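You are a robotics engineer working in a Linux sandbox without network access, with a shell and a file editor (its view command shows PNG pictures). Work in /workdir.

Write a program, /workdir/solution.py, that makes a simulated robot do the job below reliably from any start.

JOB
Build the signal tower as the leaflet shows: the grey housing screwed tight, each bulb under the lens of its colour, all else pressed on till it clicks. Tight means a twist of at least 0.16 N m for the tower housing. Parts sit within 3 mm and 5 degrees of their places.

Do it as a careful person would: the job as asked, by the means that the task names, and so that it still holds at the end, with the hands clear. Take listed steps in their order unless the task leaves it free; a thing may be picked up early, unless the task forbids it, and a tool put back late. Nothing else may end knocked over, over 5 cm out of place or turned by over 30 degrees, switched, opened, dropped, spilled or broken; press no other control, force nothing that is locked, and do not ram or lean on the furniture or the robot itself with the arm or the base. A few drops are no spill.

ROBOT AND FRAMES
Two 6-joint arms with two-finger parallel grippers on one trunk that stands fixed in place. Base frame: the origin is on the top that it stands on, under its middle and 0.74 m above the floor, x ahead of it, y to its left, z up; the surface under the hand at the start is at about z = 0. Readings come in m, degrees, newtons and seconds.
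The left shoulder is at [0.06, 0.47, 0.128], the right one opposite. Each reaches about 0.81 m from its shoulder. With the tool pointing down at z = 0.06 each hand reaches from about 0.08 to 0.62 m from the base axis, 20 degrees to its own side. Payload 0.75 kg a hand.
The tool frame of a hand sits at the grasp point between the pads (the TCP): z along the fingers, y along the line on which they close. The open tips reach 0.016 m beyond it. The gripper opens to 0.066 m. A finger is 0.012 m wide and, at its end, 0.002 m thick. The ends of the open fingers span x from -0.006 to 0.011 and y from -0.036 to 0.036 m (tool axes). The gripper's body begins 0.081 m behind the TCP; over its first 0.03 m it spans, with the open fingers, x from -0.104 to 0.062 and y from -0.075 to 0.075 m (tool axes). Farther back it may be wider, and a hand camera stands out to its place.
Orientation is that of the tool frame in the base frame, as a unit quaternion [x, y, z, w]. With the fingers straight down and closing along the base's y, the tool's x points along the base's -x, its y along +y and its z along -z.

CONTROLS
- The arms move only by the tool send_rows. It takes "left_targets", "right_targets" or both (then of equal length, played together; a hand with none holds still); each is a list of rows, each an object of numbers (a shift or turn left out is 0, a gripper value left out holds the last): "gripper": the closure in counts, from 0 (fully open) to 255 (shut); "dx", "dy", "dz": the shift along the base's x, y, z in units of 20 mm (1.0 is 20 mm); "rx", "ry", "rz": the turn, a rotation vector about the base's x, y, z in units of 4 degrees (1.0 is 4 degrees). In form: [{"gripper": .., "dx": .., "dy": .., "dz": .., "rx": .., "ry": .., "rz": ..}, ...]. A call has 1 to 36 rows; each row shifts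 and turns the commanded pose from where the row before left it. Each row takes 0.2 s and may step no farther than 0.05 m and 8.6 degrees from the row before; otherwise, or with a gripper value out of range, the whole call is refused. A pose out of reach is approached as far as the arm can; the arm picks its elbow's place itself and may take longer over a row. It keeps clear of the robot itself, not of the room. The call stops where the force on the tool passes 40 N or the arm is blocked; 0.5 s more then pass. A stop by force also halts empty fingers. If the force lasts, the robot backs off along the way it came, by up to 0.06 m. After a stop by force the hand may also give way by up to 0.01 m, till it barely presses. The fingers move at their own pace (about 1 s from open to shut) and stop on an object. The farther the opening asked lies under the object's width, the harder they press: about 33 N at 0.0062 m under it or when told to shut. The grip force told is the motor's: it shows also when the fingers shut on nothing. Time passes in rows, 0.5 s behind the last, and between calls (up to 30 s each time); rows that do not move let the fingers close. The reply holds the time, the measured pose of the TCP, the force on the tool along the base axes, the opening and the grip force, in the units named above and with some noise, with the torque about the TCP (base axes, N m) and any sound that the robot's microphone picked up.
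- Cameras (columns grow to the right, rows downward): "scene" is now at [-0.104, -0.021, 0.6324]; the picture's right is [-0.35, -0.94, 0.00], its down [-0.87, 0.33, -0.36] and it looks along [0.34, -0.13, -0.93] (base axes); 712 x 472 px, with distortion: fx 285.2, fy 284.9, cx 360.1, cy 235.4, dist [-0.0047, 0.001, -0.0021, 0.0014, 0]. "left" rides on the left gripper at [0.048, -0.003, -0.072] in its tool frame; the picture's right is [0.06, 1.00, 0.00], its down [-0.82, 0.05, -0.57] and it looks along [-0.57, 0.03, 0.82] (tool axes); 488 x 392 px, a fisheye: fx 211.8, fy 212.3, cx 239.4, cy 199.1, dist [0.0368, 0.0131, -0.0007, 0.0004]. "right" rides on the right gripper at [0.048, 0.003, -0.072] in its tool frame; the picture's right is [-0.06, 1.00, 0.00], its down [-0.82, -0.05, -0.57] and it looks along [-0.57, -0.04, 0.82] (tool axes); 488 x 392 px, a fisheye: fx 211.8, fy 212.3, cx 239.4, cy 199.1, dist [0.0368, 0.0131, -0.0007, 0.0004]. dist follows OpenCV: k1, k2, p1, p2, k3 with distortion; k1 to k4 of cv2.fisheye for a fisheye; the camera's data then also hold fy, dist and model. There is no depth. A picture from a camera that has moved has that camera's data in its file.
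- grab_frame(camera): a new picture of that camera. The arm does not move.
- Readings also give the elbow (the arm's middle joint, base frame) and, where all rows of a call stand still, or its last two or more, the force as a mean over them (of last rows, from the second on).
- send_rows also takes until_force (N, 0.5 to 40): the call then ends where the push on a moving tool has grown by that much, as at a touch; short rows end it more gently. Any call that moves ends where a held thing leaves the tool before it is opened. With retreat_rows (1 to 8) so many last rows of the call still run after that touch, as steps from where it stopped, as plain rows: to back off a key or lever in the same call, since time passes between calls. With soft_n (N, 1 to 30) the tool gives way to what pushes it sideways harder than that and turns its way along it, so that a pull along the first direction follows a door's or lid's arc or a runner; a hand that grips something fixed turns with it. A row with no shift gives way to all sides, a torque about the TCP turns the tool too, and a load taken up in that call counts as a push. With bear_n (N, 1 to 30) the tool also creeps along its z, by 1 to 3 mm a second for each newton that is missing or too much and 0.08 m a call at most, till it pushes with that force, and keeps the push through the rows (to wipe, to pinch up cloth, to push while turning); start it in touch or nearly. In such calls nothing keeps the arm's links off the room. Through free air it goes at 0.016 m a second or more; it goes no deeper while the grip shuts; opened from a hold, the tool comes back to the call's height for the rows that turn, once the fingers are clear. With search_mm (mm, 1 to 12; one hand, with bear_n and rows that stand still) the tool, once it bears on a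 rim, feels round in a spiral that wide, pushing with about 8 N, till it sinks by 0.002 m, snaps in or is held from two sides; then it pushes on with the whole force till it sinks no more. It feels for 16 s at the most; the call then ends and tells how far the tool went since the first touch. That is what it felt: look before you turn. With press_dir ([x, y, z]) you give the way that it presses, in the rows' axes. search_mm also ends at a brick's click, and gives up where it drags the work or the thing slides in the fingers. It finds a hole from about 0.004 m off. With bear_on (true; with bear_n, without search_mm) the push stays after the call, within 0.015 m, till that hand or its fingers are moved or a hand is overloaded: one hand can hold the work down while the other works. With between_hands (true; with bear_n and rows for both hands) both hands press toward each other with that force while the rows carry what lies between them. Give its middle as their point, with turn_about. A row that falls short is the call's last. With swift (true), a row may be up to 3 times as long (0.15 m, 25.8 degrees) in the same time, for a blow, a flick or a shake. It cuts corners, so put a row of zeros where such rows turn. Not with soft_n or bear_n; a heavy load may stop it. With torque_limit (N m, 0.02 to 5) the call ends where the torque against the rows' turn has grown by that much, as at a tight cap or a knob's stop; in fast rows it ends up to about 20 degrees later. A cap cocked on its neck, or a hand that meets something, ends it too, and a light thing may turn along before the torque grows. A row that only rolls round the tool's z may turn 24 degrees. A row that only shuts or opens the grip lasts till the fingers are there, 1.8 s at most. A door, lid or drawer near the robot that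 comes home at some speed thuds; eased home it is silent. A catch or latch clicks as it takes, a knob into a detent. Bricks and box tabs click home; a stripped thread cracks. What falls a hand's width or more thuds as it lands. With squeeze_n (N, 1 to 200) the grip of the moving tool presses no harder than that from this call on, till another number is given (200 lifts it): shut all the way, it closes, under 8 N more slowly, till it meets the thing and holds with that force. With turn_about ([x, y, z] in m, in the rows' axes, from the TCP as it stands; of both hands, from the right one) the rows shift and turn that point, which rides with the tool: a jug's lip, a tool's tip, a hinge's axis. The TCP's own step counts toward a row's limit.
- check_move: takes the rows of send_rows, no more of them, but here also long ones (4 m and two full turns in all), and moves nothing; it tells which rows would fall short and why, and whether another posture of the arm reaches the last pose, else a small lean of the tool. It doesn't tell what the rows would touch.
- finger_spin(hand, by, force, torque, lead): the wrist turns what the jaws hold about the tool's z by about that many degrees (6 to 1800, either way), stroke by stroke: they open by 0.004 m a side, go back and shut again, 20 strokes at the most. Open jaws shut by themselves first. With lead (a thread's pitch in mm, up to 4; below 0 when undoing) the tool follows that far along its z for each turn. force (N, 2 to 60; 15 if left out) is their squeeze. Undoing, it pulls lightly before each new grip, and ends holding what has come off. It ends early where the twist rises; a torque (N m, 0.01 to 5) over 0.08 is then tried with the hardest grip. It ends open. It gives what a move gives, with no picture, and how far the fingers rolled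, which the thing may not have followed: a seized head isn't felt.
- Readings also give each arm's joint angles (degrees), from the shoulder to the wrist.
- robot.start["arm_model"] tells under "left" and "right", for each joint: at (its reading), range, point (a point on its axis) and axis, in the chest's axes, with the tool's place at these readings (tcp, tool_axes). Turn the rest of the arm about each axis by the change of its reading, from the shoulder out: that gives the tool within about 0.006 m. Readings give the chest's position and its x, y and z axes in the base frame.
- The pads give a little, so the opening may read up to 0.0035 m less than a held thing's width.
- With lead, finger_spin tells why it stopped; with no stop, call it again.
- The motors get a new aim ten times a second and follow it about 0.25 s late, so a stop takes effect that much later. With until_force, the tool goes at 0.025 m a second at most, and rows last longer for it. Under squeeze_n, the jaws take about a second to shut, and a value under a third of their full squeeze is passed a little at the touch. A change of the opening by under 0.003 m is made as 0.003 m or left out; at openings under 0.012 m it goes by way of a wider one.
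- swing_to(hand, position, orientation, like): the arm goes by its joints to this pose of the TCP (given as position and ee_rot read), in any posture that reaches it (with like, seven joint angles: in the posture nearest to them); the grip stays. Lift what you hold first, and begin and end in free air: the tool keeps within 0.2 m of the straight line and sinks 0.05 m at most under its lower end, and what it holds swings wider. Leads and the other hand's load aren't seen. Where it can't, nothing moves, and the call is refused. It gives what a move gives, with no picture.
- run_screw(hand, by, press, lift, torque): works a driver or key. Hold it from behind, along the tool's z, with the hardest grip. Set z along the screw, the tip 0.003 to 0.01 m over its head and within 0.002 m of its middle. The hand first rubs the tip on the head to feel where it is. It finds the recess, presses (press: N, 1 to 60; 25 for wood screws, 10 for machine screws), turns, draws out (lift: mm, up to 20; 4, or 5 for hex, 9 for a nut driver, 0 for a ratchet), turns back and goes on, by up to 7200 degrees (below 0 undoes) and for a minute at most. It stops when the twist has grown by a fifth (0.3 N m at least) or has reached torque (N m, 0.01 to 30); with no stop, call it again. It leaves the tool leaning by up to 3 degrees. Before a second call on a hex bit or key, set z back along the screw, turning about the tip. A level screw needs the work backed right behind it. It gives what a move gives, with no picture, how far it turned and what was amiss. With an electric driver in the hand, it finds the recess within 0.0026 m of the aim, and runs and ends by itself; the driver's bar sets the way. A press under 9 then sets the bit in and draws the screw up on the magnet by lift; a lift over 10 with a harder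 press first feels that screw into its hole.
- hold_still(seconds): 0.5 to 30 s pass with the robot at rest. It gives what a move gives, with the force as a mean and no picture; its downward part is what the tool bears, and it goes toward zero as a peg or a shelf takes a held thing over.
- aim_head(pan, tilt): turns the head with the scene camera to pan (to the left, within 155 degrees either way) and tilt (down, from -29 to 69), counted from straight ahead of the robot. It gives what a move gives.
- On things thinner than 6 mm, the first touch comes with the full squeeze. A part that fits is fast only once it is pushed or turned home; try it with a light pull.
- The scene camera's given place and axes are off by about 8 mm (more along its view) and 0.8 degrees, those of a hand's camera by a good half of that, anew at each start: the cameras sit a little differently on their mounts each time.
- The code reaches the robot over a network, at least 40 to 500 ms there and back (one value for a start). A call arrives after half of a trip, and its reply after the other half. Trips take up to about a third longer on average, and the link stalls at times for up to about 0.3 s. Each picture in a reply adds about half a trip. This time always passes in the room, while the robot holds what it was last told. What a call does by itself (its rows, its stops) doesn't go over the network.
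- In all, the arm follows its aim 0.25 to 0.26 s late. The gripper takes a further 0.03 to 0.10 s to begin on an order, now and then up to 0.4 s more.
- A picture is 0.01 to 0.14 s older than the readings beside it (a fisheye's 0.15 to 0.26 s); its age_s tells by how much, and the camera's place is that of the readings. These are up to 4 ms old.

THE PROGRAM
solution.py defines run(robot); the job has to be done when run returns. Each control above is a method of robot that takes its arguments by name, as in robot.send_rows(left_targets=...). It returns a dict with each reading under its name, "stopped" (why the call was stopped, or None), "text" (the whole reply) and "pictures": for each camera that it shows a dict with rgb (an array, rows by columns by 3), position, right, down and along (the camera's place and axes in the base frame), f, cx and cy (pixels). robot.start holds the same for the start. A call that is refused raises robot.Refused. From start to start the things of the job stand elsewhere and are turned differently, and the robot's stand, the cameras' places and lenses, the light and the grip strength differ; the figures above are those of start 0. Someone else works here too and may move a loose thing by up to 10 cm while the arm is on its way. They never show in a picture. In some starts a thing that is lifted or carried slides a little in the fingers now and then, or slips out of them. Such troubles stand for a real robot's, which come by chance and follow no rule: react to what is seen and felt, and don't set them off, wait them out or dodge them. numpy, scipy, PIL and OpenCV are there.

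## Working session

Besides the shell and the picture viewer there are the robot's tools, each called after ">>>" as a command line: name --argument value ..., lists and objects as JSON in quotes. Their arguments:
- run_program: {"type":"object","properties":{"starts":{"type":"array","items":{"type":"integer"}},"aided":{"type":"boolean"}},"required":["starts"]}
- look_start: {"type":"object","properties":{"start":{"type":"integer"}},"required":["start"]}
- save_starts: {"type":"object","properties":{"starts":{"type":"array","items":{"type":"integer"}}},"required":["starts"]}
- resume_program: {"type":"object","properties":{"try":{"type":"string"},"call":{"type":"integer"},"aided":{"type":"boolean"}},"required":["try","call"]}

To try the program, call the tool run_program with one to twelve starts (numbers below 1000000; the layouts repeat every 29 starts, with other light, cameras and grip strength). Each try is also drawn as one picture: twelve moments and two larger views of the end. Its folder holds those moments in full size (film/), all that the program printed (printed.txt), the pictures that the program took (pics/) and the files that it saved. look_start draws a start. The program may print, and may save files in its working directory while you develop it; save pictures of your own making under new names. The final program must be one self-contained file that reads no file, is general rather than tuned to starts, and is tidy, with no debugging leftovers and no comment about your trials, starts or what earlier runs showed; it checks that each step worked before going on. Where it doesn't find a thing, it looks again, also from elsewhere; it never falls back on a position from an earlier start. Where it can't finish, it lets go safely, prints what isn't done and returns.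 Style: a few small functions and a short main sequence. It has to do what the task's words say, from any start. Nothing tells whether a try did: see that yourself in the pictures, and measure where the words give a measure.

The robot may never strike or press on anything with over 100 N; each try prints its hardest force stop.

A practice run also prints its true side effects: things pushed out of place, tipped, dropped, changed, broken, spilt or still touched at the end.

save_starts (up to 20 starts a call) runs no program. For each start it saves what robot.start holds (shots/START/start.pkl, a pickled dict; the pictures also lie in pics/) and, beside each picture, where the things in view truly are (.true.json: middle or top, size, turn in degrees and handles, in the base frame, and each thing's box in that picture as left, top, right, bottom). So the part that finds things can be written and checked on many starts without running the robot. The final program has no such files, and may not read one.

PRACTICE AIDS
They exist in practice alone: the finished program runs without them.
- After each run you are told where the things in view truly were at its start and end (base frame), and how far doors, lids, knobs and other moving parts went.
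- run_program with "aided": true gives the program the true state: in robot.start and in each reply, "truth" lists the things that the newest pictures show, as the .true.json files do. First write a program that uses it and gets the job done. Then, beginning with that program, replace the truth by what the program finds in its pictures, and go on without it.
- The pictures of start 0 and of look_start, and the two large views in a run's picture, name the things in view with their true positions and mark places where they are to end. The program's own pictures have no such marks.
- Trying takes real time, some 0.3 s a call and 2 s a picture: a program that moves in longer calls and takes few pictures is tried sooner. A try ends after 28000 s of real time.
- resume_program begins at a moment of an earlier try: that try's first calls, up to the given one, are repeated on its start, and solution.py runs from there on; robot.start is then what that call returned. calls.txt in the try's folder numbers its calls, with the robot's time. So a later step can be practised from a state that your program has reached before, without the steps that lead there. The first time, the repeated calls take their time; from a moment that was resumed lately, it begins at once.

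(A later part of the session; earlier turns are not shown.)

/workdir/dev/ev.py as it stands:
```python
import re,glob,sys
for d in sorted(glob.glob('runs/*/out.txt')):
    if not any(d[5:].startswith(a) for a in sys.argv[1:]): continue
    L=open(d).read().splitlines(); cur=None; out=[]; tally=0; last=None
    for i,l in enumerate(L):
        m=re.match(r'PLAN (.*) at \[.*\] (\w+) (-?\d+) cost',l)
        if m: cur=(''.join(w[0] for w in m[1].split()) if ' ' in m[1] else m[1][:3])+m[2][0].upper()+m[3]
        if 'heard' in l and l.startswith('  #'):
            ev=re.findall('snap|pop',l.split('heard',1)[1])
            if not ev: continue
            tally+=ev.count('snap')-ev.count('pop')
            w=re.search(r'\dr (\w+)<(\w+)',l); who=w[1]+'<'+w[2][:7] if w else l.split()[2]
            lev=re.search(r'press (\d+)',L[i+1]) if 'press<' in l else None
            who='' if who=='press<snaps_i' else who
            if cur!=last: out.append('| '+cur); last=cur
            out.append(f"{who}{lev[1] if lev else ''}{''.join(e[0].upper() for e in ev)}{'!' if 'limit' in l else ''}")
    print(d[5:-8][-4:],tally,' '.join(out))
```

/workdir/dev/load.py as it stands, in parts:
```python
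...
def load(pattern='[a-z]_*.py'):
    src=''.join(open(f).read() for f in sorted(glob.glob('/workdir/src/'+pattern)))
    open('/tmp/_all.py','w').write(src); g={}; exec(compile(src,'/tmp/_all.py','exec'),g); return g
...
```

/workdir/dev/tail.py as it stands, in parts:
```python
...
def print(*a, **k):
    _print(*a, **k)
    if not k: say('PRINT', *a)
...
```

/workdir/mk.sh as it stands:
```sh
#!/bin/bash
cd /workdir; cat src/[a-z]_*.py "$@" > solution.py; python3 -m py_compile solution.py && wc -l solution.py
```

```bash
cd /workdir; ./mk.sh dev/tail.py; tail -5 solution.py
```

```text
2068 solution.py
    clear_hands(b)
def run(robot):
    try: _run(Spy(robot))
    except Exception: say(traceback.format_exc()); raise
    say('END real %.0f' % (time.time() - _t0))
```

>>> run_program --starts '[2088,2089,2090,2091,2092,2094,2095,2096,2098,2099,2100,2101]' --aided true

```text
start 2088: the program ran to its end; ended at 464 s after 297 calls; force stops 0; side effects: none; picture: runs/058_start2088/film.png
truly, at the start (base frame, m): tower housing middle [0.303, -0.266, 0.023], turned -167.0 degrees; green bulb middle [0.267, 0.174, 0.008], turned 125.0 degrees; green lens middle [0.222, -0.426, 0.023], turned -154.0 degrees; yellow bulb middle [0.318, 0.194, 0.008], turned -87.0 degrees; yellow lens middle [0.057, 0.109, 0.023], turned 149.0 degrees; red bulb middle [0.247, 0.095, 0.008], turned 133.0 degrees; red lens middle [0.061, -0.114, 0.023], turned -180.0 degrees; tower buzzer middle [0.093, 0.245, 0.016], turned 70.0 degrees; tower cover middle [0.303, -0.003, 0.009], turned 44.0 degrees; signal tower leaflet middle [0.491, -0.172, 0.133], turned -98.0 degrees; bulb block middle [0.19, 0.165, 0.008], turned -90.0 degrees
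truly, at the end (base frame, m): tower housing middle [0.17, -0.05, 0.045], turned 114.0 degrees; green lens middle [0.17, -0.05, 0.085], turned -153.0 degrees; yellow lens middle [0.17, -0.05, 0.125], turned 164.0 degrees; red lens middle [0.17, -0.05, 0.165], turned 165.0 degrees; tower buzzer middle [0.17, -0.05, 0.198], turned -170.0 degrees; tower cover middle [0.17, -0.05, 0.217], turned 45.0 degrees; signal tower leaflet middle [0.491, -0.172, 0.133], turned -98.0 degrees; bulb block middle [0.19, 0.165, 0.008], turned -90.0 degrees
Mishap: the green bulb is not where it was.
The signal tower is built.

start 2089: the program ran to its end; ended at 663 s after 395 calls; force stops 1, the hardest at 41 N; side effects: none; picture: runs/058_start2089/film.png
truly, at the start (base frame, m): tower housing middle [0.307, -0.358, 0.023], turned 57.0 degrees; green bulb middle [0.379, 0.028, 0.008], turned -168.0 degrees; green lens middle [0.347, -0.272, 0.023], turned -76.0 degrees; yellow bulb middle [0.403, 0.08, 0.008], turned 3.0 degrees; yellow lens middle [0.156, 0.113, 0.023], turned 47.0 degrees; red bulb middle [0.367, -0.038, 0.008], turned -122.0 degrees; red lens middle [0.402, -0.134, 0.023], turned 13.0 degrees; tower buzzer middle [0.189, 0.35, 0.016], turned 162.0 degrees; tower cover middle [0.295, -0.125, 0.009], turned -71.0 degrees; bulb block middle [0.29, 0.215, 0.008], turned -90.0 degrees; signal tower leaflet middle [0.605, 0.022, 0.133], turned -80.0 degrees
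truly, at the end (base frame, m): tower housing middle [0.27, 0.0, 0.045], turned 140.0 degrees; green lens middle [0.27, 0.0, 0.085], turned -45.0 degrees; yellow lens middle [0.27, 0.0, 0.125], turned 62.0 degrees; red lens middle [0.27, 0.0, 0.165], turned 29.0 degrees; tower buzzer middle [0.27, 0.0, 0.198], turned -93.0 degrees; tower cover middle [0.27, 0.0, 0.217], turned -25.0 degrees; bulb block middle [0.29, 0.215, 0.008], turned -90.0 degrees
Mishap: the green bulb is not where it was.
A catch is open: pressing the green lens again.
A catch is open: pressing the yellow lens again.
A catch is open: pressing the red lens again.
The signal tower is built.

start 2090: the program ran to its end; ended at 542 s after 342 calls; force stops 0; side effects: none; picture: runs/058_start2090/film.png
truly, at the start (base frame, m): tower housing middle [0.2, 0.197, 0.023], turned -178.0 degrees; green bulb middle [0.269, 0.294, 0.008], turned -45.0 degrees; green lens middle [0.221, -0.01, 0.023], turned 41.0 degrees; yellow bulb middle [0.26, 0.141, 0.008], turned 92.0 degrees; yellow lens middle [0.129, 0.185, 0.023], turned -169.0 degrees; red bulb middle [0.254, 0.404, 0.008], turned 30.0 degrees; red lens middle [0.15, -0.132, 0.023], turned -150.0 degrees; tower buzzer middle [0.234, 0.506, 0.016], turned 170.0 degrees; tower cover middle [0.248, -0.191, 0.009], turned 136.0 degrees; signal tower leaflet middle [0.477, 0.22, 0.133], turned -87.0 degrees; bulb block middle [0.14, 0.315, 0.008], turned -90.0 degrees
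truly, at the end (base frame, m): tower housing middle [0.12, 0.1, 0.045], turned 115.0 degrees; green lens middle [0.12, 0.1, 0.085], turned 41.0 degrees; yellow lens middle [0.12, 0.1, 0.125], turned -109.0 degrees; red lens middle [0.12, 0.1, 0.165], turned -150.0 degrees; tower buzzer middle [0.12, 0.1, 0.198], turned 154.0 degrees; tower cover middle [0.12, 0.1, 0.217], turned 2.0 degrees; bulb block middle [0.14, 0.315, 0.008], turned -90.0 degrees; signal tower leaflet middle [0.477, 0.22, 0.133], turned -87.0 degrees
The signal tower is built.

start 2091: the program ran to its end; ended at 553 s after 330 calls; force stops 0; side effects: none; picture: runs/058_start2091/film.png
truly, at the start (base frame, m): tower housing middle [0.443, 0.108, 0.023], turned 104.0 degrees; green bulb middle [0.332, 0.041, 0.008], turned -110.0 degrees; green lens middle [0.355, -0.159, 0.023], turned -66.0 degrees; yellow bulb middle [0.406, 0.012, 0.008], turned -29.0 degrees; yellow lens middle [0.377, -0.06, 0.023], turned 67.0 degrees; red bulb middle [0.227, 0.358, 0.008], turned 130.0 degrees; red lens middle [0.24, -0.104, 0.023], turned -122.0 degrees; tower buzzer middle [0.412, 0.243, 0.016], turned -103.0 degrees; tower cover middle [0.097, -0.195, 0.009], turned -91.0 degrees; bulb block middle [0.29, 0.215, 0.008], turned -90.0 degrees; signal tower leaflet middle [0.641, -0.021, 0.133], turned -85.0 degrees
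truly, at the end (base frame, m): tower housing middle [0.27, 0.0, 0.045], turned -20.0 degrees; green lens middle [0.27, 0.0, 0.085], turned -51.0 degrees; yellow lens middle [0.27, 0.0, 0.125], turned 68.0 degrees; red lens middle [0.27, 0.0, 0.165], turned -93.0 degrees; tower buzzer middle [0.27, 0.0, 0.198], turned 17.0 degrees; tower cover middle [0.27, 0.0, 0.217], turned -62.0 degrees; bulb block middle [0.29, 0.215, 0.008], turned -90.0 degrees
Mishap: stopped in row 7 (left hand): the held thing left the tool; the commanded pose is now the measured one.
The signal tower is built.

start 2092: the program ran to its end; ended at 541 s after 354 calls; force stops 1, the hardest at 40 N; side effects: none; picture: runs/058_start2092/film.png
truly, at the start (base frame, m): tower housing middle [0.405, 0.101, 0.023], turned -154.0 degrees; green bulb middle [0.109, 0.046, 0.008], turned -139.0 degrees; green lens middle [0.368, 0.018, 0.023], turned -99.0 degrees; yellow bulb middle [0.086, 0.177, 0.008], turned -127.0 degrees; yellow lens middle [0.329, 0.247, 0.023], turned -51.0 degrees; red bulb middle [0.136, 0.027, 0.008], turned 17.0 degrees; red lens middle [0.254, 0.137, 0.023], turned 59.0 degrees; tower buzzer middle [0.146, 0.274, 0.016], turned -166.0 degrees; tower cover middle [0.201, -0.238, 0.009], turned 51.0 degrees; bulb block middle [0.24, 0.265, 0.008], turned -90.0 degrees; signal tower leaflet middle [0.592, 0.074, 0.133], turned -94.0 degrees
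truly, at the end (base frame, m): tower housing middle [0.22, 0.05, 0.045], turned -169.0 degrees; green lens middle [0.22, 0.05, 0.085], turned -85.0 degrees; yellow lens middle [0.22, 0.05, 0.125], turned -99.0 degrees; red lens middle [0.22, 0.05, 0.165], turned 44.0 degrees; tower buzzer middle [0.22, 0.05, 0.198], turned 73.0 degrees; tower cover middle [0.22, 0.05, 0.217], turned -145.0 degrees; bulb block middle [0.24, 0.265, 0.008], turned -90.0 degrees
A catch is open: pressing the green lens again.
A catch is open: pressing the green lens again.
The signal tower is built.

start 2094: the program ran to its end; ended at 561 s after 322 calls; force stops 0; side effects: none; picture: runs/058_start2094/film.png
truly, at the start (base frame, m): tower housing middle [0.286, -0.056, 0.023], turned -164.0 degrees; green bulb middle [0.294, 0.264, 0.008], turned 63.0 degrees; green lens middle [0.304, -0.202, 0.023], turned 140.0 degrees; yellow bulb middle [0.274, 0.011, 0.008], turned -72.0 degrees; yellow lens middle [0.122, 0.116, 0.023], turned 96.0 degrees; red bulb middle [0.361, 0.227, 0.008], turned -152.0 degrees; red lens middle [0.416, 0.053, 0.023], turned 21.0 degrees; tower buzzer middle [0.335, 0.163, 0.016], turned 25.0 degrees; tower cover middle [0.14, 0.004, 0.009], turned 5.0 degrees; bulb block middle [0.24, 0.365, 0.008], turned -90.0 degrees; signal tower leaflet middle [0.589, 0.202, 0.133], turned -94.0 degrees
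truly, at the end (base frame, m): tower housing middle [0.22, 0.15, 0.045], turned 89.0 degrees; green lens middle [0.22, 0.15, 0.085], turned -55.0 degrees; yellow lens middle [0.22, 0.15, 0.125], turned 96.0 degrees; red lens middle [0.22, 0.15, 0.165], turned -11.0 degrees; tower buzzer middle [0.22, 0.15, 0.198], turned -4.0 degrees; tower cover middle [0.22, 0.15, 0.217], turned 20.0 degrees; bulb block middle [0.24, 0.365, 0.008], turned -90.0 degrees; signal tower leaflet middle [0.589, 0.202, 0.133], turned -94.0 degrees
Mishap: the green bulb is not where it was.
Mishap: the green lens is not where it was.
Mishap: the green lens is the other way round.
The signal tower is built.

start 2095: the program ran to its end; ended at 489 s after 315 calls; force stops 0; side effects: none; picture: runs/058_start2095/film.png
truly, at the start (base frame, m): tower housing middle [0.244, -0.101, 0.023], turned -44.0 degrees; green bulb middle [0.41, 0.18, 0.008], turned 126.0 degrees; green lens middle [0.258, -0.211, 0.023], turned -113.0 degrees; yellow bulb middle [0.404, 0.392, 0.008], turned 31.0 degrees; yellow lens middle [0.102, 0.29, 0.023], turned 24.0 degrees; red bulb middle [0.294, 0.077, 0.008], turned 54.0 degrees; red lens middle [0.414, -0.058, 0.023], turned 171.0 degrees; tower buzzer middle [0.431, 0.261, 0.016], turned 149.0 degrees; tower cover middle [0.402, -0.286, 0.009], turned -113.0 degrees; bulb block middle [0.29, 0.215, 0.008], turned -90.0 degrees; signal tower leaflet middle [0.637, 0.025, 0.133], turned -95.0 degrees
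truly, at the end (base frame, m): tower housing middle [0.27, 0.0, 0.045], turned -6.0 degrees; green lens middle [0.27, 0.0, 0.085], turned -98.0 degrees; yellow lens middle [0.27, 0.0, 0.125], turned 159.0 degrees; red lens middle [0.27, 0.0, 0.165], turned 156.0 degrees; tower buzzer middle [0.27, 0.0, 0.198], turned -77.0 degrees; tower cover middle [0.27, 0.0, 0.217], turned 127.0 degrees; bulb block middle [0.29, 0.215, 0.008], turned -90.0 degrees
Mishap: the green bulb is not where it was.
The signal tower is built.

start 2096: the program ran to its end; ended at 564 s after 351 calls; force stops 0; side effects: none; picture: runs/058_start2096/film.png
truly, at the start (base frame, m): tower housing middle [0.145, -0.189, 0.023], turned 109.0 degrees; green bulb middle [0.089, 0.022, 0.008], turned -150.0 degrees; green lens middle [0.188, -0.108, 0.023], turned 11.0 degrees; yellow bulb middle [0.034, -0.109, 0.008], turned -146.0 degrees; yellow lens middle [0.047, 0.331, 0.023], turned 167.0 degrees; red bulb middle [0.156, -0.035, 0.008], turned -138.0 degrees; red lens middle [0.267, -0.175, 0.023], turned 173.0 degrees; tower buzzer middle [0.332, 0.23, 0.016], turned -92.0 degrees; tower cover middle [0.158, 0.033, 0.009], turned -35.0 degrees; signal tower leaflet middle [0.431, -0.061, 0.133], turned -91.0 degrees; bulb block middle [0.09, 0.165, 0.008], turned -90.0 degrees
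truly, at the end (base frame, m): tower housing middle [0.07, -0.05, 0.045], turned 37.0 degrees; green lens middle [0.07, -0.05, 0.085], turned -64.0 degrees; yellow lens middle [0.07, -0.05, 0.125], turned -73.0 degrees; red lens middle [0.07, -0.05, 0.165], turned -141.0 degrees; tower buzzer middle [0.07, -0.05, 0.198], turned 177.0 degrees; tower cover middle [0.07, -0.05, 0.217], turned -80.0 degrees; bulb block middle [0.09, 0.165, 0.008], turned -90.0 degrees
The signal tower is built.

start 2098: the program ran to its end; ended at 542 s after 359 calls; force stops 0; side effects: none; picture: runs/058_start2098/film.png
truly, at the start (base frame, m): tower housing middle [0.403, 0.008, 0.023], turned 68.0 degrees; green bulb middle [0.349, -0.137, 0.008], turned 74.0 degrees; green lens middle [0.462, -0.126, 0.023], turned 163.0 degrees; yellow bulb middle [0.28, 0.144, 0.008], turned -18.0 degrees; yellow lens middle [0.391, 0.313, 0.023], turned -44.0 degrees; red bulb middle [0.376, -0.054, 0.008], turned -151.0 degrees; red lens middle [0.36, 0.099, 0.023], turned 111.0 degrees; tower buzzer middle [0.208, 0.088, 0.016], turned 49.0 degrees; tower cover middle [0.116, -0.292, 0.009], turned -149.0 degrees; bulb block middle [0.303, 0.235, 0.008], turned -97.0 degrees; signal tower leaflet middle [0.632, 0.011, 0.133], turned -89.0 degrees
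truly, at the end (base frame, m): tower housing middle [0.27, 0.0, 0.045], turned 127.0 degrees; green lens middle [0.27, 0.0, 0.085], turned -167.0 degrees; yellow lens middle [0.27, 0.0, 0.125], turned -71.0 degrees; red lens middle [0.27, 0.0, 0.165], turned -39.0 degrees; tower buzzer middle [0.27, 0.0, 0.198], turned 94.0 degrees; tower cover middle [0.27, 0.0, 0.217], turned 64.0 degrees; bulb block middle [0.303, 0.235, 0.008], turned -97.0 degrees
Mishap: stopped in row 28 (left hand): the held thing left the tool; the commanded pose is now the measured one.
The signal tower is built.

start 2099: the program ran to its end; ended at 592 s after 343 calls; force stops 0; side effects: none; picture: runs/058_start2099/film.png
truly, at the start (base frame, m): tower housing middle [0.347, 0.138, 0.023], turned 75.0 degrees; green bulb middle [0.151, 0.299, 0.008], turned 70.0 degrees; green lens middle [0.348, -0.065, 0.023], turned 95.0 degrees; yellow bulb middle [0.429, 0.338, 0.008], turned -172.0 degrees; yellow lens middle [0.141, 0.176, 0.023], turned -165.0 degrees; red bulb middle [0.36, 0.455, 0.008], turned -1.0 degrees; red lens middle [0.141, -0.002, 0.023], turned -143.0 degrees; tower buzzer middle [0.344, 0.244, 0.016], turned 86.0 degrees; tower cover middle [0.345, -0.141, 0.009], turned -82.0 degrees; bulb block middle [0.24, 0.265, 0.008], turned -90.0 degrees; signal tower leaflet middle [0.578, 0.118, 0.133], turned -90.0 degrees
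truly, at the end (base frame, m): tower housing middle [0.22, 0.05, 0.045], turned 51.0 degrees; green lens middle [0.22, 0.05, 0.085], turned 110.0 degrees; yellow lens middle [0.22, 0.05, 0.125], turned -165.0 degrees; red lens middle [0.22, 0.05, 0.165], turned 157.0 degrees; tower buzzer middle [0.22, 0.05, 0.198], turned 55.0 degrees; tower cover middle [0.22, 0.05, 0.217], turned -97.0 degrees; bulb block middle [0.24, 0.265, 0.008], turned -90.0 degrees
The signal tower is built.

start 2100: the program ran to its end; ended at 573 s after 313 calls; force stops 0; side effects: none; picture: runs/058_start2100/film.png
truly, at the start (base frame, m): tower housing middle [0.22, -0.079, 0.023], turned 10.0 degrees; green bulb middle [0.185, 0.128, 0.008], turned -93.0 degrees; green lens middle [0.36, -0.078, 0.023], turned 33.0 degrees; yellow bulb middle [0.139, 0.338, 0.008], turned 111.0 degrees; yellow lens middle [0.341, 0.29, 0.023], turned -159.0 degrees; red bulb middle [0.267, 0.264, 0.008], turned -145.0 degrees; red lens middle [0.263, 0.15, 0.023], turned -169.0 degrees; tower buzzer middle [0.031, 0.335, 0.016], turned 45.0 degrees; tower cover middle [0.298, -0.282, 0.009], turned -90.0 degrees; signal tower leaflet middle [0.532, 0.179, 0.133], turned -94.0 degrees; bulb block middle [0.19, 0.265, 0.008], turned -90.0 degrees
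truly, at the end (base frame, m): tower housing middle [0.17, 0.05, 0.045], turned 83.0 degrees; green lens middle [0.17, 0.05, 0.085], turned 48.0 degrees; yellow lens middle [0.17, 0.05, 0.125], turned 170.0 degrees; red lens middle [0.17, 0.05, 0.165], turned 176.0 degrees; tower buzzer middle [0.17, 0.05, 0.198], turned 180.0 degrees; tower cover middle [0.17, 0.05, 0.217], turned 90.0 degrees; bulb block middle [0.19, 0.265, 0.008], turned -90.0 degrees; signal tower leaflet middle [0.532, 0.179, 0.133], turned -94.0 degrees
The signal tower is built.

start 2101: the program ran to its end; ended at 541 s after 347 calls; force stops 0; side effects: none; picture: runs/058_start2101/film.png
truly, at the start (base frame, m): tower housing middle [0.132, 0.03, 0.023], turned -166.0 degrees; green bulb middle [0.243, 0.002, 0.008], turned -72.0 degrees; green lens middle [0.251, -0.273, 0.023], turned -127.0 degrees; yellow bulb middle [0.135, 0.262, 0.008], turned -5.0 degrees; yellow lens middle [0.406, 0.305, 0.023], turned -120.0 degrees; red bulb middle [0.357, 0.423, 0.008], turned 141.0 degrees; red lens middle [0.417, 0.014, 0.023], turned 135.0 degrees; tower buzzer middle [0.323, 0.12, 0.016], turned -128.0 degrees; tower cover middle [0.48, -0.12, 0.009], turned 68.0 degrees; signal tower leaflet middle [0.576, 0.153, 0.133], turned -87.0 degrees; bulb block middle [0.24, 0.365, 0.008], turned -90.0 degrees
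truly, at the end (base frame, m): tower housing middle [0.22, 0.15, 0.045], turned -154.0 degrees; green lens middle [0.22, 0.15, 0.085], turned 83.0 degrees; yellow lens middle [0.22, 0.15, 0.125], turned -150.0 degrees; red lens middle [0.22, 0.15, 0.165], turned 105.0 degrees; tower buzzer middle [0.22, 0.15, 0.198], turned -143.0 degrees; tower cover middle [0.22, 0.15, 0.217], turned 68.0 degrees; bulb block middle [0.24, 0.365, 0.008], turned -90.0 degrees
A catch is open: pressing the green lens again.
A catch is open: pressing the yellow lens again.
The signal tower is built.
```

```bash
cd /workdir; python3 dev/ev.py 058; grep -c "out of reach" runs/058*/out.txt | grep -v ":0"; for d in runs/058*; do echo ${d#*start} $(grep -h "heard" $d/out.txt | grep -v "snap\|pop" | sed 's/.*heard/heard/' | sort | uniq -c | tr '\n' ';'); done
```

```text
2088 8 | gbR52 20S | glR30 26S | ybL-52 20S | ylL-15 20S | rbR58 20S | rlR-15 26S | buzL30 20S | covR-15 20S
2089 8 | gbR58 20S | glR-15 20S | ybL58 20S | ylL-15 20S | rbL58 20S | rlR-15 26SP grip<carry_oS | buzL30 20S | covR-30 press<line_up0PP 8S 20S press<press_a20S
2090 8 | gbR-52 26S | glL0 26S | ybL-58 14S | ylL-15 20S | rbL58 20S | rlL-15 14S | buzL15 20SPP press<ease_of5S grip<carry_oS | covR30 8S
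2091 8 | gbL-58 26S | glR-15 26S | ybL58 20S | ylR-15 26S | rbL-58 26S | rlR-15 20SP press<ease_of5S | buzL15 20S | covL-30 20S
2092 8 | gbL-52 20S | glR-15 32S | ybL58 20S | ylL0 20S | rbL45 20S | rlL-15 20S | buzL15 20SPP press<ease_of5S press<press_a20S | covR30 20PS press<press_a8S
2094 8 | gbL58 14S | glR-45 20S | ybL58 26S | ylL15 20S | rbL58 20S | rlL-15 20S | buzL0 20S | covL0 20SPP press<ease_of5SS
2095 8 | gbL-58 20S | glR-15 20S | ybL-58 26S | ylL15 20S | rbL58 26S | rlL-30 14SP grip<carry_oS | buzL15 20S | covR15 20S
2096 8 | gbL58 20S | glR0 20S | ybL58 20S | ylL30 20S | rbL58 26S | rlR0 26S | buzL-30 26SPP ease_off<press_hS press<ease_of5S | covR-15 20S
2098 8 | gbR58 20S | glR-15 26S | ybR58 14S | ylL-15 20S | rbL-52 20S | rlL15 14S | buzR-30 20S | covR30 14SP press<ease_of5S
2099 8 | gbL58 14S | glR-15 20S | ybL58 26S | ylL0 26S | rbL58 26S | rlL15 20SP press<ease_of5S | buzL-15 14SP press<ease_of5S | covR-30 20S
2100 8 | gbL58 20S | glR-15 20S | ybL-58 20S | ylL0 20S | rbL-52 20S | rlL-15 20S | buzL30 26S | covR30 20SP press<ease_of5S
2101 8 | gbR58 26S | glR45 20S | ybL58 14S | ylL-15 20S | rbL58 14S | rlL-15 26SP press<ease_of5S | buzL0 26S | covR-45 20PS 26S press<ease_of5P press<press_a14S
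runs/058_start2100/out.txt:1
2088
2089
2090
2091
2092
2094
2095
2096
2098
2099
2100
2101
```

```bash
cd /workdir; cat > dev/fin.py <<'E'
import glob,pickle,sys,numpy as np,os
# last true centre of every part, from the logged looks of aided runs
for d in sorted(glob.glob(f'runs/{sys.argv[1]}*')):
    last={}
    for p in sorted(glob.glob(d+'/look_*.pkl')):
        last.update(pickle.load(open(p,'rb'))['truth'])
    c=np.array(last['tower housing']['centre'])
    print(d[-4:],' '.join('%s %d%s'%(''.join(w[0] for w in n.split()),round(t['centre'][2]*1e3),'' if np.hypot(*(np.array(t['centre'])-c)[:2])<0.0015 and not t.get('tilt') else '(!%s)'%t.get('tilt')) for n,t in sorted(last.items(),key=lambda kv:kv[1]['centre'][2]) if 'leaf' not in n and 'block' not in n))
E
python3 dev/fin.py 058
```

```text
2088 th 45 gb 77 gl 85 yb 117 yl 125 rb 157 rl 165 tb 198 tc 217
2089 th 45 gb 77 gl 85 yb 117 yl 125 rb 157 rl 165 tb 198 tc 217
2090 th 45 gb 77 gl 85 yb 117 yl 125 rb 157 rl 165 tb 198 tc 217
2091 th 45 gb 77 gl 85 yb 117 yl 125 rb 157 rl 165 tb 198 tc 217
2092 th 45 gb 77 gl 85 yb 117 yl 125 rb 157 rl 165 tb 198 tc 217
2094 th 45 gb 77 gl 85 yb 117 yl 125 rb 157 rl 165 tb 198 tc 217
2095 th 45 gb 77 gl 85 yb 117 yl 125 rb 157 rl 165 tb 198 tc 217
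2096 th 45 gb 77 gl 85 yb 117 yl 125 rb 157 rl 165 tb 198 tc 217
2098 th 45 gb 77 gl 85 yb 117 yl 125 rb 157 rl 165 tb 198 tc 217
2099 th 45 gb 77 gl 85 yb 117 yl 125 rb 157 rl 165 tb 198 tc 217
2100 th 45 gb 77 gl 85 yb 117 yl 125 rb 157 rl 165 tb 198 tc 217
2101 th 45 gb 77 gl 85 yb 117 yl 125 rb 157 rl 165 tb 198 tc 217
```

```bash
cd /workdir; grep -n -B6 -A6 "out of reach" runs/058_start2100/out.txt | cut -c1-220; for r in 2091 2098; do echo; grep -n -B3 -A22 "left the tool" runs/058_start$r/out.txt | grep -v "miss \[" | cut -c1-200 | head -24; done
```

```text
85-  #59 t136 r 1r roll<screw_on  F [-0.6 -4.4 -0.3] Tz 0.20 w 48.2 
86-  #60 t137 r 1r roll<screw_on  F [ 0.6 -4.7 -0.5] Tz 0.21 w 48.2 
87-  #61 t138 r 1r roll<screw_on  F [-1.  -7.6 -0.9] Tz 0.27 w 48.2 
88-  #62 t139 r 1r roll<screw_on  F [-0.6 -4.9 -2. ] Tz 0.35 w 48.2 
89-  #63 t140 r 1r roll<screw_on  F [-0.5 -6.  -0.7] Tz 0.30 w 48.2 
90-  #64 t141 r 1r roll<screw_on  F [-0.1 -6.1 -0.9] Tz 0.80 w 48.2 
91:  #65 t143 r 1r grip<carry_out  F [0.5 0.5 0.6] Tz -0.03 w 65.9  right hand out of reach, approached as far as the arm can: row 1 (row 1: the arm can't tak
92-  #66 t145 r 7r follow<move  F [-1.  -1.3 -1.7] Tz -0.03 w 65.9 
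93-      miss [-0.6 -0.1  2.4] dq [ -2  17 -76  22  85   7] q [78 37 55  0 88  3] sync [-0.1 -0.3  1.9 -0.3  0.1  0. ]
94-  #67 LOOK right 0.1s rl:0.94 yl:0.97 hou:0.93[ 1.3 -3.3  0.3]tilt 0.1/0.0 bas:0.75 gb:0.97 rb:0.97 yb:1.00 fin:1.00
95-== checkpoint green bulb call 67 t 145 real 667
96-  #68 LOOK scene 0.1s rl:0.93 yl:1.00 hou:0.84[ 1.3 -3.3  0.2]tilt 0.0/0.0 bas:0.96 gb:0.86 buz:0.81 yb:1.00 rb:0.97
97-PLAN green bulb at [185.4 109.    8. ] left 90 cost 3.3 [311.4  25.1   8. ] 0.2s

51-  #32 LOOK left 0.1s hou:0.75[-4.1  2.  -0.5]tilt 0.0/0.0 gb:0.83 fin:1.00
52-  #33 t75 l 1r grip<carry_out  F [ 6.8 -7.2  3.5] Tz -0.03 w 48.3 
53:  #34 t77 l 8r follow<move  F [-0.8  0.6 -1.1] Tz -0.01 w 0.0 stopped in row 7 (left hand): the held thing left the tool; the commanded pose is now the measured one
55:PRINT Mishap: stopped in row 7 (left hand): the held thing left the tool; the commanded pose is now the measured one.
56-  #35 t82 l 18r follow<go  F [3.9 0.3 2.3] Tz 0.03 w 0.0 
58-  #36 LOOK scene 0.1s rl:0.98 yl:1.00 gl:0.96 cov:1.00 bas:0.99 gb:0.96 rb:1.00 yb:1.00 buz:1.00
59-  #37 LOOK scene 0.1s rl:0.98 yl:1.00 gl:0.97 cov:1.00 bas:0.99 gb:0.96 rb:1.00 hou:0.98[-5.3  1.1 -0.5]tilt 0.0/0.0 yb:1.00 buz:1.00
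60-PLAN housing at [394.7  64.1  -0. ] left 0 cost 1.3 None 0.0s
61-  #38 t93 l 19r follow<go  F [ 2.6 -4.1  0.1] Tz -0.02 w 66.0 
63-  #39 LOOK left 0.1s yl:0.89 rl:0.86 gl:0.94 hou:0.76[-5.4  1.4 -0.5]tilt 0.0/0.0 yb:0.87 gb:0.85 fin:1.00
64-  #40 t96 l 7r follow<move  F [ 4.8 -6.5  0.3] Tz -0.01 w 66.0 
66-  #41 LOOK left 0.1s yl:0.90 rl:0.87 gl:0.92 hou:0.80[-5.2  1.4 -0.5]tilt 0.0/0.0 yb:0.93 fin:0.97
67-  #42 t98 l 6r follow<move  F [-3.3  5.7 -1.9] Tz 0.01 w 66.0 
69-  #43 LOOK left 0.1s yl:0.92 rl:0.88 gl:0.90 hou:0.81[-5.2  1.3 -0.4]tilt 0.0/0.0 yb:0.84 fin:0.98
70-  #44 t100 l 1r grip<carry_out  F [-1.8  1.3  0.4] Tz -0.04 w 48.3 
71-  #45 t102 l 8r follow<move  F [-3.9  5.9 -4.2] Tz -0.02 w 48.3 
73-  #46 LOOK left 0.7s yl:0.92 rl:0.83 gl:0.95 hou:0.96[-4.4  1.1  0.6]tilt 0.5/0.0 | held hou [ 0.   0.  11.1] sl -0.0 y 0.2 slip 0.1
74-  #47 t107 l 15r follow<go  F [  6.6 -12.6   1. ] Tz -0.02 w 48.3 
76-  #48 t108 l 4r follow<move  F [-4.9  9.7 -5.2] Tz 0.01 w 48.3 

366-  #221 t336 l 8r follow<move  F [ 8.3 -9.8  1.2] Tz -0.10 w 13.9 
368-  #222 LOOK left 0.3s rb:0.96[ 0.1  2.2 -0.2]tilt 89.2/90.0 bas:0.82 | held rb [ 6.3  0.  17. ] sl 57.6 y 0.0 slip 2.0
369:  #223 t342 l 30r follow<go  F [-0.3  0.7  0. ] Tz 0.03 w 0.0 stopped in row 28 (left hand): the held thing left the tool; the commanded pose is now the measured one
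371:PRINT Mishap: stopped in row 28 (left hand): the held thing left the tool; the commanded pose is now the measured one.
372-  #224 t346 l 17r follow<go  F [ 5.1 -0.2  4.2] Tz -0.01 w 0.0 
374-  #225 LOOK scene 0.2s yl:1.00[-0.   1.8 -0.4]tilt 0.1/0.0 gl:0.95 rl:0.96 buz:1.00 hou:0.81 cov:0.97 bas:0.99
375-  #226 LOOK scene 0.2s yl:1.00[-0.   1.7 -0.5]tilt 0.1/0.0 gl:0.95 rl:0.96 buz:1.00 hou:0.81 rb:0.98[0.1 2.  0. ]tilt 90.0/90.0 cov:0.96 bas:0.99
376-PLAN red bulb at [260.3  51.3   8. ] left -70 cost 5.5 [168.6 234.9   8. ] 0.6s
377-  #227 t352 l 18r follow<go  F [ 2.1 -0.4 -2.1] Tz -0.09 w 29.9 
379-  #228 LOOK left 0.2s gl:0.86 rl:0.90 rb:0.97[0.1 1.5 0. ]tilt 90.0/90.0 hou:0.79 buz:0.93 bas:0.90
380-  #229 t354 l 7r follow<move  F [ 3.2 -4.2  1.5] Tz -0.08 w 29.9 
382-  #230 t356 l 4r follow<move  F [ 1.7 -1.4 -1.3] Tz 0.11 w 29.9 
384-  #231 LOOK left 0.2s gl:0.76 rl:0.87 rb:0.92[-0.1  2.1  0. ]tilt 90.0/90.0 hou:0.67 buz:0.88 bas:0.86
385-  #232 t358 l 6r follow<move  F [-1.2  1.6 -1.7] Tz 0.14 w 29.9 
387-  #233 t359 l 3r follow<move  F [-1.3  1.4  0.1] Tz -0.04 w 29.9 
389-  #234 LOOK left 0.1s rl:0.77 rb:0.85[-0.1  1.8  0. ]tilt 90.0/90.0 hou:0.69 buz:0.97 bas:0.82
390-  #235 t360 l 1r grip<carry_out  F [-1.   1.6  0. ] Tz 0.04 w 14.6 
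391-  #236 t362 l 8r follow<move  F [-4.7  4.9 -2.6] Tz 0.07 w 14.6 
393-  #237 LOOK left 0.4s yl:0.88[-0.1  2.  -0.2]tilt 0.1/0.0 gl:0.85 rl:0.92 rb:0.89[0.2 2.4 0.1]tilt 89.9/90.0 hou:0.79 buz:0.94 bas:0.92 | held rb [ 2.7  0.1 13.9] sl -69.9 y -0.2 slip 0.4
```

```bash
cd /workdir; sed -n '60,68p' runs/058_start2100/calls.txt | cut -c1-260; sed -n '62,84p' runs/058_start2100/out.txt | cut -c1-170
```

```text
60 137.2 s send_rows
61 138.2 s send_rows
62 139.3 s send_rows
63 140.3 s send_rows
64 141.4 s send_rows
65 143.1 s send_rows
66 145.4 s send_rows
67 145.8 s grab_frame
68 146.4 s grab_frame
  #39 t88 r 4r press<line_up  F [ -1.6 -10.    3.2] Tz -0.01 w 49.0 
      at [ 0.2 -0.2  6.3] tilt [-0.1  0.3] press 0 dq [ -2 103  -3  -8  -8  10]
  #42 t90 r 1r grip<carry_out {'squeeze_n': 14} F [ -3.  -15.5   0.8] Tz -0.02 w 49.0 
  #43 t93 r 11r roll<carry_out {'torque_limit': 0.25} F [ 1.1 -6.6  3.7] Tz 0.06 w 49.0 
  #44 t98 r 16r roll<screw_on  F [0.9 0.4 1.8] Tz -0.05 w 65.9 
  #45 t100 r 4r follow<move  F [ 0.  -1.9 -1.5] Tz -0.01 w 65.9 
      miss [1.2 0.9 2.3] dq [ -9 -26   2  -2 -28  -5] q [  78   39   62    0   79 -165] sync 
  #46 t102 r 1r grip<carry_out {'squeeze_n': 14} F [-1.4 -6.5 -0.7] Tz -0.01 w 49.0 
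  #47 t106 r 15r roll<carry_out {'torque_limit': 0.25} F [ 1.7  6.1 -0.9] Tz 0.05 w 49.0 
  #48 t110 r 16r roll<screw_on  F [ 0.2  0.2 -1.2] Tz 0.00 w 65.9 
  #49 t112 r 4r follow<move  F [-0.9 -1.6 -0.8] Tz -0.02 w 65.9 
      miss [-1.3 -0.5  1.4] dq [  7 -13  -4  15  31   2] q [  78   39   63    0   78 -165] sync 
  #50 t114 r 1r grip<carry_out {'squeeze_n': 14} F [ 0.   0.7 -0.2] Tz -0.01 w 49.3 
  #51 t118 r 15r roll<carry_out {'torque_limit': 0.25} F [ 0.1 -2.5 -0.4] Tz 0.08 w 49.3 
  #52 t123 r 16r roll<screw_on  F [ 0.4  1.6 -0.8] Tz -0.01 w 65.9 
  #53 t125 r 4r follow<move  F [-0.1 -4.8 -2.5] Tz 0.00 w 65.9 
      miss [-0.4 -0.3 -0.5] dq [ 4  5 -1 -2  8 17] q [  78   39   63    0   78 -165] sync 
  #54 t127 r 1r grip<carry_out {'squeeze_n': 14} F [ 0.2 -0.2 -1.2] Tz 0.00 w 49.0 
  #55 t130 r 15r roll<carry_out {'torque_limit': 0.25} F [-0.1  1.4  1.6] Tz -0.12 w 48.6 stopped in row 11 (right hand): the torque grew by the amount asked; the command
  #56 t131 r 3r roll<screw_on  F [1.6 4.8 1.3] Tz -0.01 w 65.5 
  #57 t133 r 4r follow<move  F [-0.6 -0.1 -1.8] Tz -0.02 w 65.5 
      miss [ 0.  -0.8 -1.1] dq [   1    7    9   -8    8 -175] q [ 78  39  63   0  78 -16] sync [ 1.7 -0.9 -0.8 -0.2  0.   1.5]
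  #58 t135 r 1r grip<screw_on  F [1.7 9.2 2.3] Tz 0.01 w 48.2 
```

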